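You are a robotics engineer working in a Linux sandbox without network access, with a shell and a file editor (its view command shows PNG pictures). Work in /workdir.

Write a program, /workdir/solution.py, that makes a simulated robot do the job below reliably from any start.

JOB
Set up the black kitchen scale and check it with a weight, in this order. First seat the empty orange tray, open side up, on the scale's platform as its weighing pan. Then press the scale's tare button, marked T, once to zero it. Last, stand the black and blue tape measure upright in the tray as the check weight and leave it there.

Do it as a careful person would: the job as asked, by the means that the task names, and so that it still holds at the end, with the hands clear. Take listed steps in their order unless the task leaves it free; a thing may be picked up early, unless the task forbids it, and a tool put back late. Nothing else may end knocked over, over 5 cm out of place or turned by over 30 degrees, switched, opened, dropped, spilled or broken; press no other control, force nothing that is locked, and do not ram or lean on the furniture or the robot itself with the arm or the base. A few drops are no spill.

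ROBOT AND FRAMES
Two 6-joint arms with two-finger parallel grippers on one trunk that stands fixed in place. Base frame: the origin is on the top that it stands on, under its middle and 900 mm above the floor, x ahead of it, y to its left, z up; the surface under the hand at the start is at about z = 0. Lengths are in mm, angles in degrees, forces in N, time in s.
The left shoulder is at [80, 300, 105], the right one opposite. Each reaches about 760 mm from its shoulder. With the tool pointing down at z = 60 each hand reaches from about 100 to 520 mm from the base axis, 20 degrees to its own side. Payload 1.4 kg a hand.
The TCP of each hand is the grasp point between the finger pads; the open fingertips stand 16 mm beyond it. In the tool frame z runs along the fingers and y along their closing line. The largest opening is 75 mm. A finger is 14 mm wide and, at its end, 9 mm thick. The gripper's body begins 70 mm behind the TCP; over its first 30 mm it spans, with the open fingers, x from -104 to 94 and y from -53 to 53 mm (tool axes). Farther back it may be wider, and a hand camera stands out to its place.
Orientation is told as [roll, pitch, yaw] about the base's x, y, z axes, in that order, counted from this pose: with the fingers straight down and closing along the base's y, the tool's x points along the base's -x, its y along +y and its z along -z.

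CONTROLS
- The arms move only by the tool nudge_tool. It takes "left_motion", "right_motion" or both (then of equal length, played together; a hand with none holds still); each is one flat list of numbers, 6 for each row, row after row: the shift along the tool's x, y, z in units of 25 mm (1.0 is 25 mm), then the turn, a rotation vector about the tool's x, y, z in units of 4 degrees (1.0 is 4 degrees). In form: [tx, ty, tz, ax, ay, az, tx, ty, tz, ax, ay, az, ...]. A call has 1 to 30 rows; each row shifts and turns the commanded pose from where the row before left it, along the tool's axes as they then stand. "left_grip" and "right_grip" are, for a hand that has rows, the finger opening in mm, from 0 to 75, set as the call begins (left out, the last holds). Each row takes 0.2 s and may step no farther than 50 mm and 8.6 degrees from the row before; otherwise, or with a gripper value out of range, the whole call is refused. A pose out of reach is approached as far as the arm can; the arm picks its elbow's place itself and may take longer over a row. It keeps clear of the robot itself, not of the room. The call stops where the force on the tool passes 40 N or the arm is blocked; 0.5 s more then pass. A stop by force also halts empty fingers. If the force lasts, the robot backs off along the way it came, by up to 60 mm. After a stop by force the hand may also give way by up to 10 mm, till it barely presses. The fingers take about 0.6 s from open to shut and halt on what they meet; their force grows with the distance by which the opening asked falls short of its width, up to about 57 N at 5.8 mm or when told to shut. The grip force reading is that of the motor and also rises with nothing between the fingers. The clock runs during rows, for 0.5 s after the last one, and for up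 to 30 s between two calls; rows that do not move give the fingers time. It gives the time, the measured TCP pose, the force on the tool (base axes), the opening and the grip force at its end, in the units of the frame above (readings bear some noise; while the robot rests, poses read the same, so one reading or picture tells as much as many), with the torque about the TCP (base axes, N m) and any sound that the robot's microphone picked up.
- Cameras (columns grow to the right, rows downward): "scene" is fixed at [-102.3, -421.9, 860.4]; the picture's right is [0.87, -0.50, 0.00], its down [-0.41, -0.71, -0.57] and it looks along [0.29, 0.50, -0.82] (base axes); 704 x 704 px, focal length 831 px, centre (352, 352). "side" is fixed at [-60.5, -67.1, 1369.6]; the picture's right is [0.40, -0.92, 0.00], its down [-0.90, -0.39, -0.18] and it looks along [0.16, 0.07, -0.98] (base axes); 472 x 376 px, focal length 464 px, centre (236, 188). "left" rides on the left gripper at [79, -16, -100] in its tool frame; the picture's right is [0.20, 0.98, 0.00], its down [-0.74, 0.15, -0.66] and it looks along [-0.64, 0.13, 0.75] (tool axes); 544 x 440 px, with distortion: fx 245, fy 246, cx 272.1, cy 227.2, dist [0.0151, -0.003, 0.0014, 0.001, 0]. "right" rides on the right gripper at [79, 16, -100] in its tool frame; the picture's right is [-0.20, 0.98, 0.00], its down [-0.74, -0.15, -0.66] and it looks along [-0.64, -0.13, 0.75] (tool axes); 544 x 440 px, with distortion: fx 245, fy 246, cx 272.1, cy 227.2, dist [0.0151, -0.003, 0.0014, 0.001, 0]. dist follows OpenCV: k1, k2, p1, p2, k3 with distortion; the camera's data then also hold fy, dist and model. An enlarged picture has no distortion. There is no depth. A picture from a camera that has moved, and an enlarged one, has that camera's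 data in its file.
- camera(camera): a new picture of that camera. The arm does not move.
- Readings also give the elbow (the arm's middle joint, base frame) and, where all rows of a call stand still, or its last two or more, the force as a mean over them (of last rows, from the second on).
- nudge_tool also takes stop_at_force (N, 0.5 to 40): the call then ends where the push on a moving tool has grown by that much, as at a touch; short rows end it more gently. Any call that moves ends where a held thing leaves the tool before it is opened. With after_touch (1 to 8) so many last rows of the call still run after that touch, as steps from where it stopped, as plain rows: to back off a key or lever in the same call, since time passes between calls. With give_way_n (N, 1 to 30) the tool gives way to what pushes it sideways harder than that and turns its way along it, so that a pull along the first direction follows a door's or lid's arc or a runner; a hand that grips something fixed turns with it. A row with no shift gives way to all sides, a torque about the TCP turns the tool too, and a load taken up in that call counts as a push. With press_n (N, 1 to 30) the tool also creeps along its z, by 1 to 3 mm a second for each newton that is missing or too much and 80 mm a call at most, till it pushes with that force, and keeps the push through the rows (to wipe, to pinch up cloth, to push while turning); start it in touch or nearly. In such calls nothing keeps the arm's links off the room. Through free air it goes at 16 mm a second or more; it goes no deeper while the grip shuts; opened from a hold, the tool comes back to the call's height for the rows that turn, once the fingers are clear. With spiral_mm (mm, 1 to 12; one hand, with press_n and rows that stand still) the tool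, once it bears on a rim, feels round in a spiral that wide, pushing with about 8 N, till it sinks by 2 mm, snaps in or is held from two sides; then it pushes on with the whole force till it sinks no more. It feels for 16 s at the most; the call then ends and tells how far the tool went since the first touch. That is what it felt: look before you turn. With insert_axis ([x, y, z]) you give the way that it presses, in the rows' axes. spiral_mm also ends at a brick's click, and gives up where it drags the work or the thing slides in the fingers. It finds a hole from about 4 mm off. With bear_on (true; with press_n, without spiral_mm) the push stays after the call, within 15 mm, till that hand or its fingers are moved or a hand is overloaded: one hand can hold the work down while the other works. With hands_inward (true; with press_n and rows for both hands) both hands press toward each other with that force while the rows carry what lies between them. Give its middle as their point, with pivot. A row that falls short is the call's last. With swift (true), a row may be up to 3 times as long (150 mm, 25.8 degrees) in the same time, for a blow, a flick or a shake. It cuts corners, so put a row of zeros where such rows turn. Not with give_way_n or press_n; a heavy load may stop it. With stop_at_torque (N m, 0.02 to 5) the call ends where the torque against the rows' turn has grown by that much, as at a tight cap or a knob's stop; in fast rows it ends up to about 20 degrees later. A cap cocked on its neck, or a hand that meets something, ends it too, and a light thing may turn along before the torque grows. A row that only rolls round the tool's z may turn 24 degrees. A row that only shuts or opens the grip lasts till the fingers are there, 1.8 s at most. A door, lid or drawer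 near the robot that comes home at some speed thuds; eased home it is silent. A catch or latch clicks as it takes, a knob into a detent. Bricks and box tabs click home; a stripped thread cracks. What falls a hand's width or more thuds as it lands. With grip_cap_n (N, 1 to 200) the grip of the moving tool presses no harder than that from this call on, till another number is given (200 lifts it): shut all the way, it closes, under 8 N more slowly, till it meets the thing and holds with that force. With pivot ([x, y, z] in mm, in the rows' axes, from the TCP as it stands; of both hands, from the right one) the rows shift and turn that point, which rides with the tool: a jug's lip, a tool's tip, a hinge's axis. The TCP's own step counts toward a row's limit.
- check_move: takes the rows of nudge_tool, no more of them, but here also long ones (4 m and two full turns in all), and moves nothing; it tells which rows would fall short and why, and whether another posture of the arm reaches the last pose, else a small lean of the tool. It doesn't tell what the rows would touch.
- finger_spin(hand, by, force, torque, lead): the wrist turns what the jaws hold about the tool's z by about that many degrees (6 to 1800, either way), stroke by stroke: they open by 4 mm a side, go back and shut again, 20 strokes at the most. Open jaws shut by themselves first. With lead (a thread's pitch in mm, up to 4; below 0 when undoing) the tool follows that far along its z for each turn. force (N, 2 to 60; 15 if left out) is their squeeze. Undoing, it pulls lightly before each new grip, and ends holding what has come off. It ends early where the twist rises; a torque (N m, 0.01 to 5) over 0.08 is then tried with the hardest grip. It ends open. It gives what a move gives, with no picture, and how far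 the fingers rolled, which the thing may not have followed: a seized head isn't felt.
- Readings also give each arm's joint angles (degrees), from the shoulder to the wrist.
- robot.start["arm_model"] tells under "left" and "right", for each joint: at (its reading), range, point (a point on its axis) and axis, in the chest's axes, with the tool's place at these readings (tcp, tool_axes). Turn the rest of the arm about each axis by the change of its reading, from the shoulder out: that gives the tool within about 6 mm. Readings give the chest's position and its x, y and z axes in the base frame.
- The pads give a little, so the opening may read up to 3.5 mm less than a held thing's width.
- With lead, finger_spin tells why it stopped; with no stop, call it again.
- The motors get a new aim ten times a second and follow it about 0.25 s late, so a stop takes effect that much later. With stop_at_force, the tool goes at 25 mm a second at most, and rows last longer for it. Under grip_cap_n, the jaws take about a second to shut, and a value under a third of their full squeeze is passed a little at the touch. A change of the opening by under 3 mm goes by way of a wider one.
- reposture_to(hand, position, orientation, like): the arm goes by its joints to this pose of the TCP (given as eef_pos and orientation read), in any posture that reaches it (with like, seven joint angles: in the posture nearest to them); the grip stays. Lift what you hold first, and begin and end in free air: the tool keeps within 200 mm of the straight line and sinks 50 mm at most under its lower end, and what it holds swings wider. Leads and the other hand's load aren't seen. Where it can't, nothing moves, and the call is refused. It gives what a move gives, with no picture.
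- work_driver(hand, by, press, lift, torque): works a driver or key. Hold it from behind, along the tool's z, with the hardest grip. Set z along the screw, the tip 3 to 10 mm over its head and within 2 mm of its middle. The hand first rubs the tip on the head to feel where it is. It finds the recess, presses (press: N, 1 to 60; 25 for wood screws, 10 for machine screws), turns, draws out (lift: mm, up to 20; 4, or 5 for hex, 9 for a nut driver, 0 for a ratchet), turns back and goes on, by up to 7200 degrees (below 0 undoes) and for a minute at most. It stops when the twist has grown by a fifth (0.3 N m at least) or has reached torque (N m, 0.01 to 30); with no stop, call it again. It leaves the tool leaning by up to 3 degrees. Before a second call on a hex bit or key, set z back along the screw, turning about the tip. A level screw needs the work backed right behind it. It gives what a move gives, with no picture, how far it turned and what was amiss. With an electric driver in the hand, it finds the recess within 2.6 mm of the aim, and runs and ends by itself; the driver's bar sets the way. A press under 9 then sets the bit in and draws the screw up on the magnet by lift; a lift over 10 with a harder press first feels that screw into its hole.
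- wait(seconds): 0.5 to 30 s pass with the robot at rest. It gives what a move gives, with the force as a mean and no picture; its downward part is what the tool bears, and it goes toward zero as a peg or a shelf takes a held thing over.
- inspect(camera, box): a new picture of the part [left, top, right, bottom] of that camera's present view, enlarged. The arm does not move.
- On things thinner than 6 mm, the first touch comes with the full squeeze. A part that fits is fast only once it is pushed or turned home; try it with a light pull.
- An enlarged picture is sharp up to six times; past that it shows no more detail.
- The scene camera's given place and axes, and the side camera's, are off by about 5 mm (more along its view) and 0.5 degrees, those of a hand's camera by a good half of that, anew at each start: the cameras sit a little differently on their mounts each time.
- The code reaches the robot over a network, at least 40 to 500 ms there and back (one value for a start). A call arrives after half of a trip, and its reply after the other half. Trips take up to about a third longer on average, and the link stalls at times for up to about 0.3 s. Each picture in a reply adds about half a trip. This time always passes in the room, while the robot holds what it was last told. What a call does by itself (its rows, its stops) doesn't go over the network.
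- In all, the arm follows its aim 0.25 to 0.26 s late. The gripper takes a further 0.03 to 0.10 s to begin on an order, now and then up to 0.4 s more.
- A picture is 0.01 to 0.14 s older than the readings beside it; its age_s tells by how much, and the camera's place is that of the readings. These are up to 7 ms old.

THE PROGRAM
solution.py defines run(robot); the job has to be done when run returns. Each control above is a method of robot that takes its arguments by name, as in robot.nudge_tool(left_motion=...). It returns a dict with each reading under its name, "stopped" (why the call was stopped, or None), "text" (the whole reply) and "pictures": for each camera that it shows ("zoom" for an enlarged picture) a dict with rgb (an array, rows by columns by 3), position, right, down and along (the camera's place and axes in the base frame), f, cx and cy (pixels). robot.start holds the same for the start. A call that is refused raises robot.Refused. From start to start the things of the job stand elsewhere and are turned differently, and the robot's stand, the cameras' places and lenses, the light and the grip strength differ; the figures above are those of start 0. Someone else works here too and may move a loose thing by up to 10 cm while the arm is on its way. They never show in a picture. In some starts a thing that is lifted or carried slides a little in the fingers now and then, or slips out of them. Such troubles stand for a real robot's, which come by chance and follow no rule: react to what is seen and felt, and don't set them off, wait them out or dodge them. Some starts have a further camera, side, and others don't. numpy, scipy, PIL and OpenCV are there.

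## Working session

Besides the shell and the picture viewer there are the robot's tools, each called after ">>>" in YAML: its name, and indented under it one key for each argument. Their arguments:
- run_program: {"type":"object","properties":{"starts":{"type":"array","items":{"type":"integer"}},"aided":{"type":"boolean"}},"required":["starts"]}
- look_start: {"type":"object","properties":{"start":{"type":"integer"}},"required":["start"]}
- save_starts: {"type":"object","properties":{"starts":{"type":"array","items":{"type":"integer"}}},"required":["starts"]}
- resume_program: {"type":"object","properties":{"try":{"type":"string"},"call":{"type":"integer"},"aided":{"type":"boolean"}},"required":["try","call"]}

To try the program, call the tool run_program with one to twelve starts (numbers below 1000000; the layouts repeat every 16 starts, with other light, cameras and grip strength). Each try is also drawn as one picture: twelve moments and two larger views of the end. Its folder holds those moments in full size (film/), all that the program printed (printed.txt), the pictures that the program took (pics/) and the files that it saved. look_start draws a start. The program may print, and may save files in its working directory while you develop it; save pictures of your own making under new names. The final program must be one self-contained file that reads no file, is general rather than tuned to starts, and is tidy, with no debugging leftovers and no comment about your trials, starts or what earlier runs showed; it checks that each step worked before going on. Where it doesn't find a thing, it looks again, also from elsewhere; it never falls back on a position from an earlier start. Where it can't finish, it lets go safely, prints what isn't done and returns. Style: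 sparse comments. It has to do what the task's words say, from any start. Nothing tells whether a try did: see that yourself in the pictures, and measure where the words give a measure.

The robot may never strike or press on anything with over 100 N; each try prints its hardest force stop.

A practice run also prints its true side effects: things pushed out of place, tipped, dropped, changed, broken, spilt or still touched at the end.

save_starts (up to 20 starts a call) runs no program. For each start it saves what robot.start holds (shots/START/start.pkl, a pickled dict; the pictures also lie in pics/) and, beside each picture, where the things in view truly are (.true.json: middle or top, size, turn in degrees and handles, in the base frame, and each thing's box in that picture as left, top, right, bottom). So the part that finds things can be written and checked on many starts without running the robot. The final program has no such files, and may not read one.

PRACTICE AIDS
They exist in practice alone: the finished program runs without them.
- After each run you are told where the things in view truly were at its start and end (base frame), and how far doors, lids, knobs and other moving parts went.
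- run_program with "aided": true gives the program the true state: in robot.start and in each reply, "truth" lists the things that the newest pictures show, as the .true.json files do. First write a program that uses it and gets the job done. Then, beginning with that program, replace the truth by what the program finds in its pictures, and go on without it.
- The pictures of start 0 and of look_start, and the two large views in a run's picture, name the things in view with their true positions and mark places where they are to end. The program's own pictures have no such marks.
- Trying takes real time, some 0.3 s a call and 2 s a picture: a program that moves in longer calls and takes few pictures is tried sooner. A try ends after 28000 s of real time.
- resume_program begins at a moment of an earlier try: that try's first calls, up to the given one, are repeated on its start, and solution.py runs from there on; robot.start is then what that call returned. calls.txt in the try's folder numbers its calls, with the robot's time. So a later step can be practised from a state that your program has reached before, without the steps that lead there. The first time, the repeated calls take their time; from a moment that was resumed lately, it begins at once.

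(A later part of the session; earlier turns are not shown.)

```bash
cd /workdir/dev; cat p4_cell.py p6_job.py
```

```text
# ---------------------------------------------------------------- finding the things

NEIGHBOURS = (JAR, GLUE_STICK)

# Scatter of a believed pose, along and about the base's axes.
EXACT = 0.5, 0.5, 0.5, 0.3, 0.3, 0.3
CLOSE = 2.5, 2.5, 0.5, 0.4, 0.4, 2
ROUGH = 3.5, 3.5, 0.5, 0.4, 0.4, 1.5
UNKNOWN = 25, 25, 0.5, 0.4, 0.4, 15
ASKEW = 25, 25, 10, 10, 10, 15


class Cell:
    """The robot with its cameras, and what it knows of the bench."""

    def __init__(self, robot):
        self.robot, self.readings = robot, robot.start
        self.arms = [Arm(self, side) for side in SIDES]
        self.cameras = [name for name in ('scene', 'side') if name in robot.start['pictures']]
        self.aims, self.poses, self.spreads, self.vacated = {}, {}, {}, {}
        self.failed_grips = []
        self.pressed, self.clicked, self.tared = False, False, False

    def call(self, control, **arguments):
        try:
            reply = getattr(self.robot, control)(**arguments)
        except self.robot.Refused as refusal:
            raise Setback(f'{control} was refused: {refusal}') from None
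        if 'time_s' in reply:
            self.readings = reply
        return reply

    def fixed_view(self, camera, box=None, tone=None):
        """A picture of a fixed camera, whose place is corrected by where it shows the mast."""
        if box is None:
            picture = self.call('camera', camera=camera)['pictures'][camera]
        else:
            picture = self.call('inspect', camera=camera, box=box)['pictures']['zoom']
        view, robot = View(picture, tone), MAST_POLE + [p for arm in self.arms for p in arm.pieces(arm.joints)]
        if box is None and camera not in self.aims:
            clear = view.behind(robot, 4)
            ring = fit_fixed(clear, RING, match(clear, RING, UPRIGHT, 26, [0])[1])
            note('ring', camera, RING, 0, ring, clear)
            if convincing(RING, ring):
                self.aims[camera] = shift(*-place(ring.pose))
        view.pose = self.aims.get(camera, UPRIGHT) @ view.pose
        return view.behind(robot, 4)

    def among_others(self, view, model):
        others = {SCALE: (TRAY, TAPE, JAR, RING), TRAY: (TAPE, JAR, RING), TAPE: (JAR, RING), RING: (TAPE,)}.get(model, ())
        poses = {RING: UPRIGHT, **self.poses, **{arm.held: arm.load for arm in self.arms if arm.held}}
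        return view.behind([p for m in others if m in poses for p in moved(poses[m], body(m))], 3)

    def covers(self, base, spot, margin=0.0):
        if base not in self.poses:
            return False
        x, y, _ = carry(inv(self.poses[base]), (spot[0], spot[1], 0))
        return abs(x) < base.solid.length / 2 + margin and abs(y) < base.solid.width / 2 + margin

    def resting(self, model, spot, stance):
        """The thing in that stance on whatever lies under the spot."""
        bases = {TRAY: {SCALE: SCALE.solid.height}, TAPE: {SCALE: SCALE.solid.height, TRAY: TRAY_FLOOR}}.get(model, {})
        return shift(spot[0], spot[1], sum(top for base, top in bases.items() if self.covers(base, spot))) @ stance

    def levelled(self, model, pose):
        stance = max(model.stances, key=lambda s: s[2, :3] @ pose[2, :3])
        flat = pose @ inv(stance)
        return self.resting(model, place(flat), turn('z', heading(flat)) @ stance)

    def candidates(self, view, model, spots, reach):
        found = [match(view, model, self.resting(model, spot, stance), reach, range(0, model.symmetry, 12))
                 for spot in spots for stance in model.stances]
        return [self.levelled(model, pose) for score, pose in sorted(found, key=lambda f: -f[0])[:3] if score > 0.25]

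    def spot(self, camera, view, model):
        """Look for a thing in a fixed camera's picture, and make sure of it in an enlarged one."""
        for pose in self.candidates(self.among_others(view, model), model, likely_spots(view, model), 45):
            box = view.box(carry(pose, model.middle), model.radius + 45)
            if box:
                close = self.among_others(self.fixed_view(camera, box, view.tone), model)
                score, pose = match(close, model, pose, 15, range(0, model.symmetry, 6))
                found = fit_fixed(close, model, pose)
                note('fixed', camera, model, score, found, close)
                if score > 0.55 and convincing(model, found):
                    self.poses[model], self.spreads[model] = found.pose, ROUGH
                    return True
        return False

    def survey(self, models):
        """Find things with the fixed cameras; gives those that they don't show."""
        missing = list(models)
        for camera in self.cameras:
            if missing:
                view = self.fixed_view(camera)
                missing = [model for model in missing if not self.spot(camera, view, model)]
        return missing

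    def accept(self, arm, view, model, found, flat):
        if flat and model not in NEIGHBOURS:
            arm.learn(view, found)
        self.poses[model], self.spreads[model] = found.pose, CLOSE

    def track(self, arm, view, model):
        """Measure a thing in a hand's picture near where it was last seen."""
        close, known = self.among_others(view, model), self.levelled(model, self.poses[model])
        start = match(close, model, known, 60, range(-12, 13, 4) if model.symmetry > 1 else [0])[1]
        found = max((arm.measure(close, model, known, self.spreads[model], s) for s in (known, start)), key=strength)
        if found.surprise > 25:
            found = arm.measure(close, model, self.levelled(model, found.pose), UNKNOWN, found.pose)
        note('hand', arm.side, model, found.surprise, found, close)
        if convincing(model, found, apart(found.pose, known)[0] < 25) and found.surprise < 25:
            self.accept(arm, view, model, found, True)
            return True
        return False

    def search(self, arm, view, model, spots, reach):
        """Look for a thing in a hand's picture in any stance, also resting askew on something."""
        close = self.among_others(view, model)
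        starts = self.candidates(close, model, spots, reach)
        for spread in (UNKNOWN, ASKEW) if model in (TRAY, TAPE) else (UNKNOWN,):
            fits = [arm.measure(close, model, start, spread, start) for start in starts]
            for found in sorted(fits, key=lambda f: -strength(f)):
                note('search', arm.side, model, found.surprise, found, close)
                if convincing(model, found) and found.surprise < 25:
                    self.accept(arm, view, model, found, spread is UNKNOWN)
                    return True
        return False

    def take_bearing(self, arm, view):
        """Learn the arm's offsets from the mast's ring."""
        close = self.among_others(view, RING)
        found = max((arm.measure(close, RING, UPRIGHT, EXACT, s) for s in (UPRIGHT, match(close, RING, UPRIGHT, 30, [0])[1])), key=strength)
        note('bearing', arm.side, RING, found.surprise, found, close)
        if convincing(RING, found) and found.surprise < 25:
            arm.learn(view, found)

    def look(self, arm, *models):
        view = arm.view()
        if math.hypot(*place(arm.pose)) < 260:
            self.take_bearing(arm, view)
        for model in models:
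            if not self.track(arm, view, model) and not self.search(arm, view, model, [place(self.poses[model])], 120):
                del self.poses[model]
                raise Setback(f'the {model.name} is not where it was')
        for neighbour in NEIGHBOURS:
            if neighbour not in self.poses:
                self.search(arm, view, neighbour, likely_spots(view, neighbour, 2), 45)
            elif math.dist(place(self.poses[neighbour]), place(arm.pose)) < 260:
                self.track(arm, view, neighbour)
        return view

    def find(self, *models):
        """Locate whatever is not known: from the fixed cameras, then with the arms out of the way, then from the hands."""
        missing = self.survey(m for m in models if m not in self.poses)
        if missing and any([arm.park() for arm in self.arms]):
            missing = self.survey(missing)
        for azimuth, arm in itertools.product((-10, -60, -95, 55, 110), self.arms):
            if missing:
                arm.travel(arm.tucked(azimuth * SIDES[arm.side]), OPEN)
                view = arm.view()
                missing = self.survey(m for m in missing if not self.search(arm, view, m, likely_spots(view, m), 45))
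        if missing:
            raise Setback(f'the {missing[0].name} was not found')

# ---------------------------------------------------------------- the job

MOST_STEPS = 20


def approach(cell, model):
    """Bring a hand close over a thing, planning anew whenever it turns out to lie elsewhere."""
    for _ in range(5):
        plan, planned = choose(cell, model), cell.poses[model]
        arm, hold = plan.arm, plan.hold
        near = hold.entry @ shift(z=-(42 if model is TRAY else 50 if hold.entry is hold.pose else 35))
        cell.failed_grips.append((arm, planned @ hold.pose))
        arm.travel(arm.solve(ease(arm, Room(arm, cell.poses, model), planned @ hold.entry, hold.gap)[1]), hold.gap)
        for close in (False, True):
            cell.look(arm, model)
            off, angle = apart(planned, cell.poses[model])
            room = room_to_pick(arm, Room(arm, cell.poses, model), cell.poses[model], hold)
            if off > 25 or angle > 10 or room < min(plan.room - 2, 3):
                cell.failed_grips.pop()
                if close:
                    arm.withdraw()
                break
            arm.settle(cell.poses[model] @ near)
        else:
            return plan
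    raise Setback(f'the {model.name} does not stay in place')


def pick(cell, model):
    plan = approach(cell, model)
    arm, hold = plan.arm, plan.hold
    if hold.entry is not hold.pose:
        arm.go(cell.poses[model] @ hold.entry, 6, stop_at_force=16)
        cell.look(arm, model)
        arm.settle(cell.poses[model] @ hold.entry, 1.0)
    pose, cell.spreads[model] = cell.poses[model], UNKNOWN
    arm.go(pose @ hold.pose, 6, stop_at_force=16)
    if apart(arm.pose, pose @ hold.pose)[0] > 8:
        raise Setback(f'the fingers did not get round the {model.name}')
    arm.grip(0)
    note('gripped', arm.gap, place(inv(pose) @ arm.pose))
    if arm.gap < LEAST_GAP[model]:
        raise Setback(f'the fingers missed the {model.name}')
    cell.failed_grips.pop()
    del cell.poses[model]
    if lean(pose) < 3 and place(pose)[2] < 3:
        cell.vacated[model] = pose
    arm.held, arm.hold = model, inv(pose) @ arm.pose
    arm.go(lifted(model, pose) @ arm.hold, 12)
    return plan


def check_hold(arm, view):
    """Measure how the tray sits in the fingers, where it may have slid or swung about their closing line."""
    def poses(x):
        return arm.pose @ shift(*x[:3]) @ twist(x[3:]) @ inv(arm.hold), view.pose
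    starts = [(along, 0, out, 0, angle, 0) for along in (0, -15, 15) for out in (0, 10) for angle in (0, -15, 15)]
    found = max((fit(view, TRAY, poses, np.diag([12.0, 3, 8, 3, 15, 2]) ** 2, start) for start in starts),
                key=lambda f: strength(f) - 2 * f.surprise)
    note('held', arm.side, TRAY, f'{found.x} gap {arm.gap}', found, view)
    if convincing(TRAY, found, True):
        arm.hold = inv(found.pose) @ arm.pose


def put(cell, arm, gap, options, seat=None):
    """Carry the held thing to a seat, set it down there and let go."""
    model, arrived = arm.held, False
    for _ in range(5):
        view = arm.view() if model is TRAY or arrived and seat.base else None
        if model is TRAY:
            check_hold(arm, view)
        if arrived and seat.base and not cell.track(arm, view, seat.base):
            cell.spreads[seat.base] = UNKNOWN
            raise Setback(f'the {seat.base.name} is not where it was')
        if seat is None or not placings(arm, Room(arm, cell.poses, model), model, Hold(arm.hold, arm.hold, gap, 0), [seat], (0,)):
            seat, arrived = choose_seat(arm, gap, options), False
        above = lifted(model, goal(cell, seat))
        if arrived and max(apart(arm.load, above)) < 25:
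            break
        arm.follow(carry_path(arm, model, arm.hold, arm.load, above), chunk=7)
        arrived = True
    else:
        raise Setback(f'the {model.name} does not stay in the fingers')
    end = goal(cell, seat) @ arm.hold
    arm.go(shift(z=16) @ end, 10)
    arm.lower(end if model is TRAY else shift(z=-7) @ end)
    note('set down', place(arm.load) - place(goal(cell, seat)), arm.reading('contact_force'))
    release(cell, arm, gap)


def release(cell, arm, gap):
    model = arm.held
    cell.poses[model], cell.spreads[model], arm.held = cell.levelled(model, arm.load), UNKNOWN, None
    arm.grip(gap)
    arm.withdraw()


def move(cell, model):
    plan = pick(cell, model)
    put(cell, plan.arm, plan.hold.gap, seats(model) + stopovers(cell, model), plan.seat)


def examine(cell, *models, aslant=0):
    """Go and look at things from close by."""
    arm, joints = viewpoint(cell, models[0], aslant)
    if np.abs(joints - arm.joints).max() > 6 or arm.gap < OPEN - 10:
        arm.travel(joints, OPEN)
    return arm, cell.look(arm, *models)


def on_scale(cell):
    return [model for model in (SCALE, TRAY, TAPE) if model in cell.poses and cell.covers(SCALE, place(cell.poses[model]))]


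def press(cell):
    arm, touch = press_pose(cell)
    arm.travel(arm.solve(cell.poses[SCALE] @ touch @ shift(z=-50)), 0)
    for _ in range(4):
        cell.look(arm, SCALE)
        above = shift(z=14) @ cell.poses[SCALE] @ touch
        if apart(arm.pose, above)[0] < 8:
            break
        arm.go(above)
    else:
        raise Setback('the fingers do not come over the tare button')
    arm.settle(above)
    note('above', place(arm.pose) - place(above))
    cell.pressed = True
    arm.nudge([arm.upward(-2.5)] * 11 + [arm.upward(10)] * 3, stop_at_force=8, after_touch=3)
    cell.clicked = 'click' in cell.readings['text']
    note('pressed', cell.clicked, place(arm.pose), [l for l in cell.readings['text'].split('\n') if 'touch' in l])
    arm.withdraw()


def tare(cell):
    """Press the button, and again only if the display shows that the press did not take."""
    if not cell.pressed:
        press(cell)
    shown = []
    for aslant in (0, 30, -30):
        arm, view = examine(cell, *on_scale(cell), aslant=aslant)
        box = view.box(carry(cell.poses[SCALE], DISPLAY.mean(0)), 50)
        shown.append(box and read_display(arm.view(box, view.tone), cell.poses[SCALE]))
        note('digits', shown)
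        if shown[-1] == 1 or shown[-1] and not cell.clicked:
            break
    cell.tared = cell.pressed = 1 in shown or cell.clicked and not any(shown)
    if not cell.tared:
        raise Setback('the scale does not show zero')


def tray_seated(cell):
    """Whether the tray sits on the platform; once the scale is zeroed, a small offset is left alone."""
    if TRAY not in cell.poses or SCALE not in cell.poses:
        return False
    pose, slack = inv(cell.poses[SCALE] @ PLATFORM) @ cell.poses[TRAY], 18 if cell.pressed else 9
    return math.hypot(*place(pose)) < slack and lean(pose) < 4 and abs((heading(pose) + 45) % 90 - 45) < slack


def tape_standing(cell):
    if TAPE not in cell.poses or TRAY not in cell.poses:
        return False
    pose = inv(cell.poses[TRAY]) @ cell.poses[TAPE]
    x, y, _ = np.abs(carry(pose, outline(TAPE)[0].points)).max(0)
    return lean(pose) < 10 and x < TRAY.solid.length / 2 + 3 and y < TRAY.solid.width / 2 + 3


def undone(cell):
    steps = (('the tray is not seated on the platform', tray_seated(cell)), ('the scale is not zeroed', cell.tared),
             ('the tape measure does not stand in the tray', tape_standing(cell)))
    return [text for text, done in steps if not done]


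def free_hands(cell):
    """After a setback, put down what is still held and back the fingers off."""
    for arm in cell.arms:
        if arm.held and arm.gap >= LEAST_GAP[arm.held]:
            put(cell, arm, arm.gap + 25, stopovers(cell, arm.held) or seats(arm.held))
        elif arm.held:
            release(cell, arm, OPEN)
        elif place(arm.pose)[2] < 90:
            arm.grip(max(arm.gap, 32))
            arm.withdraw()


def advance(cell):
    """Check what is in doubt and take the next step; tells whether the job is done."""
    cell.find(SCALE, TRAY, *[TAPE] * cell.tared)
    if any(cell.spreads[model] is not CLOSE for model in on_scale(cell)):
        examine(cell, *on_scale(cell))
    for model in (TRAY, TAPE):
        if model in cell.poses and cell.spreads[model] is UNKNOWN:
            examine(cell, model)
    note('state', undone(cell), place(inv(cell.poses[SCALE] @ PLATFORM) @ cell.poses[TRAY]))
    if not tray_seated(cell):
        move(cell, TRAY)
    elif not cell.tared:
        tare(cell)
    elif not tape_standing(cell):
        move(cell, TAPE)
    else:
        return True
    return False


def finish(cell):
    """Leave nothing in the fingers, and the arms out of the way."""
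    for arm in cell.arms:
        with suppress(Setback):
            if arm.held:
                arm.lower(shift(z=-lowest(arm.held, arm.load)) @ arm.pose)
        with suppress(Setback):
            if arm.held:
                release(cell, arm, min(arm.gap + 25, OPEN))
    for arm in cell.arms:
        with suppress(Setback):
            arm.park()


def run(robot):
    cell = Cell(robot)
    with suppress(Setback):
        for arm in cell.arms:
            arm.follow(arm.swing([arm.joints, arm.tucked(arm.joints[0]), arm.parking]), chunk=25)
        cell.survey((JAR, GLUE_STICK, SCALE, TRAY, TAPE))
    upset = False
    for _ in range(MOST_STEPS):
        try:
            if upset:
                free_hands(cell)
                upset = False
            if advance(cell):
                break
        except Setback as setback:
            note('SETBACK', str(setback))
            print(f'Setback: {setback}.')
            upset = True
    finish(cell)
    print('Not done: ' + '; '.join(undone(cell)) + '.' if undone(cell) else 'Done.')
```

```bash
cd /workdir/dev; cat p5_plan.py
```

```text
# ---------------------------------------------------------------- planning

# A hold is the tool's pose in the thing's frame; the fingers come down at entry and go on to it from there.
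Hold = namedtuple('Hold', 'pose entry gap cost')
# A seat is the thing's pose in the frame of base, or on the bench if that is None.
Seat = namedtuple('Seat', 'base pose cost')
Plan = namedtuple('Plan', 'score room arm hold seat')
CARRY_HEIGHT = 60.0


def holds(model, pose):
    if model is TRAY:
        walls = (0, 53, 0), (180, 53, 0), (90, 73.5, 15), (270, 73.5, 15)
        spots = [(turn('z', yaw) @ shift(0, out, 30), 32.0, cost) for yaw, out, cost in walls]
    else:
        spots = [(shift(z=42), 68.0, 0), (shift(z=52), 54.0, 8), (shift(-8, 0, 44), 60.0, 8), (shift(8, 0, 44), 60.0, 8)]
    ways = [(spot @ pointing(yaw, tilt), 0, gap, cost + 0.1 * abs(tilt))
            for spot, gap, cost in spots for yaw in (0, 180) for tilt in range(-10, 40, 5)]
    if model is TAPE:
        ways += [(shift(0, aside, 27) @ pointing(yaw, tilt) @ shift(z=-7), 38, OPEN, 15 + 0.06 * aside ** 2)
                 for aside in (-10, -5, 0, 5, 10) for yaw in (90, 270) for tilt in range(-70, 75, 5)]
    return [Hold(T, shift(z=lead) @ T if lead else T, gap, cost) for T, lead, gap, cost in ways if lean(pose @ T) > 125]


def seats(model):
    """Where a thing is to end."""
    if model is TRAY:
        return [Seat(SCALE, PLATFORM @ turn('z', yaw), 0 if yaw % 180 else 4) for yaw in range(0, 360, 90)]
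    return [Seat(TRAY, shift(z=TRAY_FLOOR) @ turn('z', yaw), 3 * abs(math.sin(math.radians(yaw)))) for yaw in range(0, 360, 15)]


def stopovers(cell, model):
    """Bare places on the bench where a thing can be put down to be gripped anew; one where it has been is the last resort."""
    options = [Seat(None, cell.vacated[model], 70)] if model in cell.vacated else []
    if model is TAPE and TRAY in cell.vacated:
        spot = cell.vacated[TRAY]
        been = any(apart(spot, known[model])[0] < 60 for known in (cell.poses, cell.vacated) if model in known)
        options += [Seat(None, spot @ turn('z', yaw), 70 if been else 30) for yaw in range(0, 360, 30)]
    return options


def tipped(model, seat, hold, angle):
    """The seat tipped about the fingers' closing line onto an edge, from where the thing settles by itself."""
    pose = displaced(model, seat.pose, np.r_[0, 0, 0, angle * (seat.pose @ hold)[:3, 1]])
    return Seat(seat.base, shift(z=lowest(model, seat.pose) - lowest(model, pose)) @ pose, seat.cost + abs(angle))


def goal(cell, seat):
    return seat.pose if seat.base is None else cell.poses[seat.base] @ seat.pose


def lifted(model, pose):
    return shift(z=max(CARRY_HEIGHT - lowest(model, pose), 15)) @ pose


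def ease(arm, room, T, gap, backs=(90, 70, 50)):
    """Clearance at a working pose and on the way back from it along the fingers, and the pose at the end of that way."""
    q = arm.solve(T, 4)
    for back in backs if q is not None else ():
        hover = T @ shift(z=-back)
        up = arm.solve(hover, 4)
        if up is not None:
            return min(ROOMY, room.clearance(q, gap, True), room.clearance(up, gap, True)) - 0.1 * (backs[0] - back), hover
    return -math.inf, None


def carry_path(arm, model, hold, start, end, spare=0.0):
    """The lowest way with enough room from one pose of a held thing to another."""
    room, load = Room(arm, arm.cell.poses, model), moved(inv(hold), outline(model))
    a, b = place(start @ hold), place(end @ hold)
    across = np.cross(b - a, (0, 0, 1)) / max(math.dist(a[:2], b[:2]), 1)
    best = 0.0, None
    for up, aside in itertools.product((0, 25, 55), (0, 40, -40, 80, -80)):
        bend = aside * across + (0, 0, up)
        path = arm.glide(start @ hold, end @ hold, 22, (a + 0.25 * (b - a) + bend, a + 0.75 * (b - a) + bend), spare)
        if path:
            margin = min(ROOMY, *(room.clearance(q, 30, load=load) for q in path[:-1] or path))
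            strain = 1 + 0.2 * max(5 - min(map(arm.slack, path)), 0)
            best = max(best, ((margin - 0.08 * up - 0.03 * abs(aside)) / strain, path), key=lambda b: b[0])
    return best[1]


def placings(arm, room, model, hold, options, angles):
    """The seats that the hand reaches with this hold, each with its clearance."""
    options = [tipped(model, seat, hold.pose, angle) if angle else seat for seat in options for angle in angles]
    rated = [(ease(arm, room, goal(arm.cell, seat) @ hold.pose, hold.gap, (60, 50))[0], seat) for seat in options]
    return [(put, seat) for put, seat in rated if put > 0]


def room_to_pick(arm, room, pose, hold):
    return min(ease(arm, room, pose @ T, hold.gap)[0] for T in (hold.pose, hold.entry))


def merit(pick, put):
    return min(pick, put) + 0.3 * (pick + put) + 10 * math.log(min(pick, put, 10) / 10)


def plans(cell, model, options, angles):
    """Plans from the best down; the seats of a hold are rated only once it could be the best."""
    pose, rooms, queue = cell.poses[model], {arm: Room(arm, cell.poses, model) for arm in cell.arms}, []
    for arm, hold in itertools.product(cell.arms, holds(model, pose)):
        pick = room_to_pick(arm, rooms[arm], pose, hold)
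        failed = sum(40 / (1 + (math.hypot(*apart(T, pose @ hold.pose)) / 20) ** 2) for by, T in cell.failed_grips if by is arm)
        if pick > 0:
            queue.append(Plan(merit(pick, ROOMY) - hold.cost - failed, pick, arm, hold, None))
    while queue:
        queue.sort(key=lambda plan: plan.score)
        plan = queue.pop()
        if plan.seat:
            yield plan
        else:
            queue += [plan._replace(score=plan.score - merit(plan.room, ROOMY) + merit(plan.room, put) - seat.cost, seat=seat)
                      for put, seat in placings(plan.arm, rooms[plan.arm], model, plan.hold, options, angles)]


def choose(cell, model):
    """The best arm, hold and seat; a thing is set down tipped only if nothing else can be done."""
    start = lifted(model, cell.poses[model])
    for angles in (0,), (-18, -10, 10, 18):
        for plan in itertools.islice(plans(cell, model, seats(model) + stopovers(cell, model), angles), 30):
            if carry_path(plan.arm, model, plan.hold.pose, start, lifted(model, goal(cell, plan.seat)), 6):
                note('plan', plan.arm.side, model, plan.score, plan.room, plan, None)
                return plan
    raise Setback(f'no way found to move the {model.name}')


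def choose_seat(arm, gap, options):
    """The best seat for what the hand holds, as it holds it, and the way there."""
    cell, model = arm.cell, arm.held
    rated = placings(arm, Room(arm, cell.poses, model), model, Hold(arm.hold, arm.hold, gap, 0), options, (0, -10, 10, -18, 18))
    for _, seat in sorted(rated, key=lambda r: r[1].cost - r[0] + 0.1 * apart(arm.load, goal(cell, r[1]))[1])[:8]:
        if carry_path(arm, model, arm.hold, arm.load, lifted(model, goal(cell, seat))):
            note('seat', seat.base, place(seat.pose), heading(seat.pose), lean(seat.pose))
            return seat
    raise Setback(f'no place found to put the {model.name} down')


def viewpoint(cell, model, aslant=0):
    """The arm and its joint angles for a clear look at a thing; the scale is seen from its front, turned by aslant."""
    middle, best = shift(*carry(cell.poses[model], model.middle)), (0.0, None, None)
    for arm in cell.arms:
        room, effort = Room(arm, cell.poses), 0.02 * math.dist(place(arm.pose), place(middle))
        for yaw, tilt in itertools.product(range(-180, 180, 15), range(0, 40, 5)):
            q = arm.solve(middle @ pointing(yaw, tilt) @ shift(0.25 * model.radius, 0, -130), 4)
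            if q is not None:
                askew = abs((yaw - aslant - heading(cell.poses[model]) + 180) % 360 - 180) if model is SCALE else abs(q[5])
                score = min(room.clearance(q, OPEN), 40) + 20 - 0.3 * tilt - 0.2 * askew - effort
                best = max(best, (score, arm, q), key=lambda b: b[0])
    if best[1] is None:
        raise Setback(f'no hand can get a view of the {model.name}')
    return best[1:]


def press_pose(cell):
    """The arm and its tool's pose, in the scale's frame, with the shut fingertips on the tare button."""
    best = 0.0, None, None
    for arm in cell.arms:
        room, effort = Room(arm, cell.poses, SCALE), 0.02 * math.dist(place(arm.pose), place(cell.poses[SCALE]))
        for yaw, tilt in itertools.product(range(-180, 180, 15), range(0, 30, 5)):
            press = BUTTON @ pointing(yaw, tilt) @ shift(-min(tilt, 5), 0, -FINGERTIP)
            score = ease(arm, room, cell.poses[SCALE] @ press, 0, (70, 50))[0] + 10 - 0.3 * tilt - 0.12 * abs(yaw) - effort
            best = max(best, (score, arm, press), key=lambda b: b[0])
    if best[1] is None:
        raise Setback('no hand can get at the tare button')
    return best[1:]
```

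```bash
cd /workdir/dev; cat p2_vision.py
```

```text
# ---------------------------------------------------------------- the things

# A part is convex and of one colour; facing is None for a main body, else the way its face looks.
Part = namedtuple('Part', 'points colour facing weight')
UPRIGHT = np.eye(4)


class Model(namedtuple('Model', 'name parts solid stances middle radius symmetry grain')):
    __hash__, __eq__ = object.__hash__, object.__eq__


TRAY_FLOOR = 3.0
TRAY = Model('tray', [Part(slab(149.6, 108.4, 11, (1.5, 29.7)), 'orange', None, 1.0)],
             Solid(150, 110, 10, 30, 3), [UPRIGHT], np.array([0, 0, 15.0]), 93.0, 180, 3.0)

PLATFORM = shift(16, 0, 18)
BUTTON = shift(-86, -55, 21)
DISPLAY = block((-98.2, -73.8), (-30.2, 30.2), (18,))
UNIT_WIDTH, DIGIT_WIDTH = 17.5, 12.0
SCALE = Model('scale', [Part(slab(220, 170, 20, (12, 18)), 'black', None, 1.0), Part(DISPLAY, 'pale', (0, 0, 1), 0.6)],
              Solid(220, 170, 18, 18, 0), [UPRIGHT], np.array([0, 0, 18.0]), 139.0, 360, 3.0)

TAPE_PROFILE = [(32, 0), (35, 3), (35, 27), (33, 39), (30, 47.5), (25, 55), (18.5, 60), (11, 63.2), (3, 64.6)]
TAPE = Model('tape measure',
             [Part(np.array([(s * x, y, z) for x, z in TAPE_PROFILE for s in (-1, 1) for y in (-15.5, 15.5)]), 'dark', None, 1.0),
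              Part(carry(shift(20.5, 0, 59) @ turn('y', 42), slab(18, 16, 6, (0, 4.5))), 'blue', (0.67, 0, 0.74), 0.4),
              Part(wheel(-1, 31, 27, (-15.5, -18.5)), 'blue', (0, -1, 0), 0.3),
              Part(wheel(-1, 31, 27, (15.5, 18.5)), 'blue', (0, 1, 0), 0.3),
              Part(block((-21, 19), (-18.5,), (18, 43)), None, (0, -1, 0), 0.0),
              Part(block((-12, 10), (18.5, 20), (7, 54)), None, (0, 1, 0), 0.0)],
             Solid(71, 37, 3, 66, 0), [UPRIGHT, shift(0, 32, 17) @ turn('x', 90), shift(0, -32, 17) @ turn('x', -90)],
             np.array([0, 0, 32.0]), 50.0, 360, 1.5)

# Tall things on the bench that the hands have to pass.
GLUE_STICK = Model('glue stick', [Part(slab(25, 25, 12.5, (10, 92)), 'purple', None, 1.0)],
                   post(14, 93), [UPRIGHT], np.array([0, 0, 50.0]), 30.0, 1, 2.0)
JAR = Model('jar', [Part(slab(56, 56, 28, (86, 102)), 'orange', None, 1.0)],
            post(33, 103), [UPRIGHT], np.array([0, 0, 95.0]), 35.0, 1, 2.0)

# The ring round the foot of the robot's mast marks the origin.
RING = Model('ring', [Part(slab(99, 99, 49.5, (0, 40)), 'grey', None, 1.0),
                      Part(np.vstack([slab(74, 74, 4, (42, 56)), slab(52, 52, 4, (96,))]), None, (0, 0, 1), 0.0)],
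             MAST_FOOT[0], [UPRIGHT], np.array([0, 0, 20.0]), 50.0, 1, 2.0)


def body(model):
    return [Piece(np.vstack([part.points for part in model.parts]), 0.0)]


def outline(model):
    s = model.solid
    corners = block((-s.length / 2, s.length / 2), (-s.width / 2, s.width / 2), (0,))[[0, 1, 3, 2, 0]]
    ring = np.vstack([strut(a, b, 18) for a, b in zip(corners, corners[1:])])
    return [Piece(np.vstack([ring, ring + (0, 0, s.height)]), 0.0)]


def lowest(model, pose):
    return carry(pose, body(model)[0].points)[:, 2].min()


# ---------------------------------------------------------------- pictures

BARE_BENCH = block(np.arange(-60, 160, 10), np.arange(-600, 600, 10), (0,))
WOOD_OVER_GRIPPER = np.array([0.145, -0.31, 0.95])


def ramp(x, low, high):
    return np.clip((x - low) / (high - low), 0, 1)


def hull(uv):
    return cv2.convexHull(uv.astype(np.float32), returnPoints=False).ravel()


def fill(image, uv, value, grow=0.0):
    outline = np.round(np.clip(uv[hull(uv)] - 0.5, -3e4, 3e4) * 8).astype(np.int32)
    cv2.fillConvexPoly(image, outline, value, cv2.LINE_8, 3)
    if grow >= 0.5:
        cv2.polylines(image, [np.vstack([outline, outline[:1]])], False, value, min(int(2 * grow + 1), 500), cv2.LINE_8, 3)


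class View:
    """An undistorted picture with its camera, its colour maps and what the robot hides in it."""

    def __init__(self, picture, tone=None):
        self.f, self.centre = picture['f'], np.array([picture['cx'], picture['cy']])
        self.pose = np.eye(4)
        self.pose[:3] = np.stack([picture[k] for k in ('right', 'down', 'along', 'position')], 1)
        self.pose[:3, :3] = Rotation.from_matrix(self.pose[:3, :3]).as_matrix()
        rgb = np.ascontiguousarray(picture['rgb'])
        self.size = np.array(rgb.shape[1::-1])
        self.depth = np.full(rgb.shape[:2], 1e5, np.float32)
        if 'dist' in picture:
            ideal = np.array([[self.f, 0, self.centre[0] - 0.5], [0, self.f, self.centre[1] - 0.5], [0, 0, 1]])
            real = ideal.copy()
            real[1, 1] = picture.get('fy', self.f)
            lens = real, np.asarray(picture['dist'], float), None, ideal
            self.depth[cv2.undistort(np.full(rgb.shape[:2], 255, np.uint8), *lens) < 255] = 0
            rgb = cv2.undistort(rgb, *lens)
        self.rgb = rgb
        r, g, b = np.moveaxis(np.log(cv2.GaussianBlur(rgb.astype(np.float32), (0, 0), 0.7) + 2), 2, 0)
        logs = np.stack([r - g, b - g, g], 2)
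        self.tone = self.wood_tone(logs, 'dist' in picture) if tone is None else tone
        red, blue, light = np.moveaxis(logs - self.tone.astype(np.float32), 2, 0)
        dark = ramp(2.5 * np.minimum(blue, 0.6) - light, 0.65, 1.15) * ramp(red, 0.3, 0.15)
        self.maps = {
            'orange': ramp(red - blue, 0.25, 0.5) * ramp(red, 0.08, 0.2) * ramp(blue, 0.1, 0.0),
            'grey': ramp(blue - red, 0.12, 0.3),
            'dark': dark,
            'black': dark * ramp(blue - red, 0.74, 0.6),
            'blue': ramp(blue - red, 0.5, 0.78) * ramp(red, -0.1, -0.18) * ramp(light, -2.1, -1.7),
            'pale': ramp(light, -0.75, -0.3) * ramp(blue - red, 0.15, 0.3) * ramp(blue, 0.5, 0.4),
            'purple': ramp(blue, 0.6, 0.8) * ramp(red, 0.05, 0.15)}

    def wood_tone(self, logs, on_hand):
        """Log colour of the bench top, against which all colours are judged."""
        if not on_hand:
            uv = self.project(BARE_BENCH)[0].astype(int)
            pixels = logs[tuple(uv[((uv >= 0) & (uv < self.size)).all(1)].T[::-1])]
            yellow = pixels[:, 0] - pixels[:, 1]
            return np.median(pixels[yellow > np.percentile(yellow, 75) - 0.15], 0)
        tone = np.median(logs[385:435, 200:350].reshape(-1, 3), 0) + WOOD_OVER_GRIPPER
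        pixels = logs[::3, ::3].reshape(-1, 3)
        for _ in range(3):
            near = pixels[(np.abs(pixels - tone) < (0.08, 0.11, 0.6)).all(1)]
            if len(near) > 0.04 * len(pixels):
                tone = np.median(near, 0)
        return tone

    def project(self, points, pose=None):
        local = carry(inv(self.pose if pose is None else pose), points)
        depth = np.maximum(local[..., 2], 5.0)
        return self.centre + self.f * local[..., :2] / depth[..., None], depth

    def behind(self, pieces, margin):
        """The same view with these pieces standing in it."""
        view = copy.copy(self)
        view.depth = self.depth.copy()
        for points, radius in pieces:
            uv, depth = self.project(points)
            ahead = depth > radius + 20
            if ahead.any():
                cover = np.zeros(self.depth.shape, np.uint8)
                fill(cover, uv[ahead], 1, (radius + margin) * self.f / np.median(depth[ahead]))
                view.depth[cover > 0] = np.minimum(view.depth[cover > 0], np.median(depth[ahead]))
        return view

    def box(self, point, radius):
        """The part of the picture round a point, or None if that lies outside."""
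        uv, depth = self.project(point)
        reach = radius * self.f / depth
        low, high = np.clip([uv - reach, uv + reach], 0, self.size).astype(int)
        return [*map(int, low), *map(int, high)] if np.all(high - low > max(reach, 16)) else None

    def sample(self, image, uv):
        uv = (uv - 0.5).astype(np.float32)
        return cv2.remap(image, uv[..., 0], uv[..., 1], cv2.INTER_LINEAR)

    def visible(self, uv, depth, colour):
        """Where a colour can be judged: not behind the robot, nor, if it is dark like the robot, in front of it."""
        uv = (uv - 0.5).astype(np.float32)
        free = cv2.remap(self.depth, uv[..., 0], uv[..., 1], cv2.INTER_NEAREST)
        return (free > (1e4 if colour in ('grey', 'dark', 'black') else depth)) & (depth > 5)

    def falls(self, colour, at, normals, depth, search):
        """Where a colour ends along the normals through some points, how sharply, and whether that can be seen."""
        step = np.maximum(0.5 * self.f / depth, 0.5)
        span = max(int(search * np.median(self.f / depth / step)), 3)
        line = at[:, None] + np.arange(-span - 4, span + 5)[None, :, None] * (step[:, None] * normals)[:, None]
        seen = self.visible(line, depth[:, None] + 10, colour)
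        drop = ndimage.correlate1d(self.sample(self.maps[colour], line), np.array([1, 2, 2, 3, 0, -3, -2, -2, -1]) / 8, 1)
        drop = (drop * ndimage.minimum_filter1d(seen, 9, 1))[:, 4:-4]
        offsets = np.arange(-span, span + 1)
        peak = np.argmax(drop * (1 - 0.3 * (offsets / span) ** 2), 1)
        steepest = drop[np.arange(len(at)), peak]
        around = np.clip(drop - 0.6 * steepest[:, None], 0, None) * (np.abs(offsets - offsets[peak][:, None]) <= 3)
        offset = (around * offsets).sum(1) / np.maximum(around.sum(1), 1e-6)
        return at + (offset * step)[:, None] * normals, steepest, seen[:, span:span + 9].all(1) | (steepest > 0.2)

    def overhead(self, corner, cells, grain, height, colours):
        """Each colour's map and visibility, resampled on a level grid whose columns run along x."""
        x, y = np.meshgrid(*(corner[k] + (np.arange(cells[k]) + 0.5) * grain for k in (0, 1)))
        uv, depth = self.project(np.stack([x, y, np.full_like(x, height)], -1))
        seen = {colour: self.visible(uv, depth - 30, colour).astype(np.float32) for colour in colours}
        return {colour: self.sample(self.maps[colour], uv) * seen[colour] for colour in colours}, seen


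def aspect(part, pose, eye):
    """How squarely a part faces the eye, from -1 to 1."""
    toward = carry(inv(pose), eye) - part.points.mean(0)
    return 1.0 if part.facing is None else np.dot(part.facing, toward) / np.linalg.norm(toward)


def front_to_back(model, pose, eye):
    def layer(part):
        return 0 if part.facing is None else np.sign(aspect(part, pose, eye))
    return sorted((p for p in model.parts if p.colour or layer(p) > 0), key=lambda p: (-layer(p), p.colour is not None))


def stencil(model, pose, eye, half):
    """How the thing should look on the level grid through its middle: (colour, sign, weight, mask) terms."""
    middle = carry(pose, model.middle)
    labels = np.zeros((2 * half, 2 * half), np.uint8)
    parts = front_to_back(model, pose, eye)[::-1]
    for index, part in enumerate(parts, 1):
        rays = carry(pose, part.points) - eye
        flat = eye[:2] + rays[:, :2] * ((middle[2] - eye[2]) / np.minimum(rays[:, 2:], -5))
        fill(labels, (flat - middle[:2]) / model.grain + half, index)
    halo = cv2.dilate(labels, np.ones((9, 9), np.uint8)).astype(bool) & (labels == 0)
    terms = [(model.parts[0].colour, -1, 1.0, halo)]
    for index, part in enumerate(parts, 1):
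        mask = labels == index
        if part.colour:
            terms.append((part.colour, 1, part.weight * min(mask.sum() / 60, 1) * ramp(abs(aspect(part, pose, eye)), 0.2, 0.5), mask))
        if part.facing is None and len(colours_of(model)) > 1:
            terms.append((model.parts[1].colour, -1, 0.5, mask))
    return terms


def colours_of(model):
    return {part.colour for part in model.parts if part.colour}


def match(view, model, pose, reach, yaws):
    """Best (score, pose) of the thing, slid by up to reach and turned about the vertical by one of yaws."""
    eye, middle, best = place(view.pose), carry(pose, model.middle), (-1.0, pose)
    slant = min(math.dist(middle, eye) / max(eye[2] - middle[2], 1), 4)
    half, slack = int((model.radius + model.middle[2] * slant) / model.grain) + 5, int(reach / model.grain)
    maps, seen = view.overhead(middle[:2] - (half + slack) * model.grain, (2 * (half + slack),) * 2, model.grain, middle[2],
                               colours_of(model))
    for yaw in yaws:
        turned = displaced(model, pose, (0, 0, 0, 0, 0, yaw))
        total, weights = 0.0, 0.0
        for colour, sign, weight, mask in stencil(model, turned, eye, half):
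            if weight > 0 and mask.any():
                mask = (mask / mask.sum()).astype(np.float32)
                share = cv2.matchTemplate(seen[colour], mask, cv2.TM_CCORR)
                total += sign * weight * (2 * cv2.matchTemplate(maps[colour], mask, cv2.TM_CCORR) - share) / np.maximum(share, 0.4)
                weights += weight
        row, col = np.unravel_index(np.argmax(total), total.shape)
        if total[row, col] / weights > best[0]:
            best = total[row, col] / weights, shift((col - slack) * model.grain, (row - slack) * model.grain) @ turned
    return best


def likely_spots(view, model, count=4):
    """Places on the bench where the colours of the thing gather."""
    grain, corner = 4.0, np.array([-160.0, -880.0])
    maps, seen = view.overhead(corner, (230, 440), grain, model.middle[2], colours_of(model))
    def mean(colour, width):
        size = (int(width / grain),) * 2
        return cv2.blur(maps[colour], size) / np.maximum(cv2.blur(seen[colour], size), 0.4)
    colour = model.parts[0].colour
    score = mean(colour, model.radius) - 0.6 * mean(colour, 2.6 * model.radius)
    if model is TAPE:
        score = (mean('dark', 70) - 0.6 * mean('dark', 140) - 0.5 * mean('blue', 70)) * ramp(mean('blue', 60), 0.005, 0.03)
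    spots = []
    while len(spots) < count and score.max() > 0.06:
        row, col = np.unravel_index(np.argmax(score), score.shape)
        spots.append(corner + (col + 0.5, row + 0.5) * np.array(grain))
        cv2.circle(score, (int(col), int(row)), int((model.radius + 20) / grain), 0, -1)
    return spots


def edges(view, model, pose, camera, search):
    """Points of the thing's outlines, their normals in the picture, the edges found along these, and their clearness."""
    parts, found = front_to_back(model, pose, place(camera)), []
    shapes = [view.project(carry(pose, part.points), camera) for part in parts]
    outlines = [uv[hull(uv)].astype(np.float32) for uv, _ in shapes]
    for index, (part, (uv, depth)) in enumerate(zip(parts, shapes)):
        if part.colour is None:
            continue
        detail = part.facing is not None and aspect(part, pose, place(camera)) > 0.3
        colour = part.colour if detail else model.parts[0].colour
        covers = outlines[:index] + ([] if detail else outlines[index + 1:])
        ring, pixel = hull(uv), view.f / np.median(depth)
        outline, solid = uv[ring], part.points[ring]
        steps = np.roll(outline, -1, 0) - outline
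        lengths = np.linalg.norm(steps, axis=1) + 1e-9
        marks = np.linspace(0, lengths.sum(), int(np.clip(lengths.sum() / pixel / (1.3 * model.grain), 8, 200)), endpoint=False)
        k = np.searchsorted(np.cumsum(lengths), marks, 'right')
        t = (marks - np.cumsum(lengths)[k] + lengths[k]) / lengths[k]
        near, far = depth[ring][k], np.roll(depth[ring], -1)[k]
        points = solid[k] + (t * near / (t * near + (1 - t) * far))[:, None] * (np.roll(solid, -1, 0) - solid)[k]
        at, depth = view.project(carry(pose, points), camera)
        normals = steps[k][:, ::-1] * (1, -1) / lengths[k][:, None]
        normals *= np.sign(((at - outline.mean(0)) * normals).sum(1))[:, None]
        free = np.array([all(cv2.pointPolygonTest(o, tuple(p), True) < -(pixel if detail else 0) for o in covers) for p in at])
        targets, drop, visible = view.falls(colour, at, normals, depth, search)
        shadow = (colour == 'dark') & (carry(pose, points)[:, 2] < lowest(model, pose) + 2) & (drop < 0.85)
        found.append([a[free & visible & ~shadow] for a in (points, normals, targets, ramp(drop, 0.2, 0.5), np.full(len(at), not detail))])
    return [np.concatenate(a) for a in zip(*found)]


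# Support is the share of the visible outlines that edges confirm; length and marks are those of the body and of its details.
Fit = namedtuple('Fit', 'pose camera x cov support length marks surprise')


def fit(view, model, poses, cov, start=(), searches=(14, 9, 5, 3, 2)):
    """Fit outlines to edges. poses(x) gives the poses of the thing and the camera; x has mean zero and covariance cov."""
    x, prior = np.r_[start, np.zeros(len(cov) - len(start))], np.linalg.inv(cov)
    for search in np.repeat(searches, 2):
        points, normals, targets, clear, main = edges(view, model, *poses(x), search)
        if len(points) < 8:
            return Fit(*poses(x), x, cov, 0.0, 0.0, 0.0, 0.0)
        def misses(x):
            pose, camera = poses(x)
            uv, depth = view.project(carry(pose, points), camera)
            return ((uv - targets) * normals).sum(1) * depth / view.f
        miss = misses(x)
        slopes = np.stack([(misses(x + 0.01 * e) - miss) / 0.01 for e in np.eye(len(x))], 1)
        weight = clear / (1 + (miss / (0.5 * search)) ** 2) / 2.5 ** 2
        hessian = prior + slopes.T @ (weight[:, None] * slopes)
        x = x - np.linalg.solve(hessian, prior @ x + slopes.T @ (weight * miss))
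    good = clear * (np.abs(misses(x)) < 2.0)
    lengths = 1.3 * model.grain * good[main].sum(), 1.3 * model.grain * good[~main].sum()
    return Fit(*poses(x), x, np.linalg.inv(hessian), good.mean(), *lengths, x @ prior @ x)


def displaced(model, pose, x):
    """The pose shifted by x[:3] and turned about its middle by x[3:], along the base's axes."""
    middle = carry(pose, model.middle)
    return shift(*(middle + x[:3])) @ twist(x[3:6]) @ shift(*-middle) @ pose


def displacement(model, a, b):
    return np.r_[carry(b, model.middle) - carry(a, model.middle), a[:3, :3] @ rotvec(a, b)]


def fit_fixed(view, model, pose, spread=(20, 20, 0.3, 0.3, 0.3, 20)):
    return fit(view, model, lambda x: (displaced(model, pose, x), view.pose), np.diag(spread) ** 2)


def strength(found):
    return found.support * (found.length + found.marks)


def convincing(model, found, known=False):
    """Whether a fit shows the thing; where it wasn't expected, its details must show too."""
    return (found.support > (0.5 if known else 0.6) and found.length + found.marks > (1.1 if known else 2.4) * model.radius
            and (known or found.marks >= {SCALE: 80, TAPE: 20}.get(model, 0)))


def read_display(view, scale):
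    """The number of digits that the scale shows, or None if they can't be made out."""
    along, up = np.meshgrid(np.arange(27.5, -27.5, -0.2), np.arange(10.8, -10.8, -0.2))
    uv, depth = view.project(carry(scale, DISPLAY.mean(0) + np.stack([up, along, 0 * up], -1)))
    if not view.visible(uv, depth, 'pale').all():
        return None
    green = cv2.GaussianBlur(view.sample(view.rgb[..., 1].astype(np.float32), uv), (0, 0), 1.0)
    ink = 1 - green / np.maximum(cv2.morphologyEx(green, cv2.MORPH_CLOSE, np.ones((23, 23))), 1)
    _, _, boxes, _ = cv2.connectedComponentsWithStats((ink > max(0.45 * np.percentile(ink, 97), 0.12)).astype(np.uint8))
    signs = [(left, left + width) for left, _, width, height, _ in boxes[1:] * 0.2 if height > 6 and width > 2]
    if len(signs) < 2 or abs(np.min(signs) + np.max(signs) - 55) > 8:
        return None
    return max(1, round((np.ptp(signs) - UNIT_WIDTH) / DIGIT_WIDTH))
```

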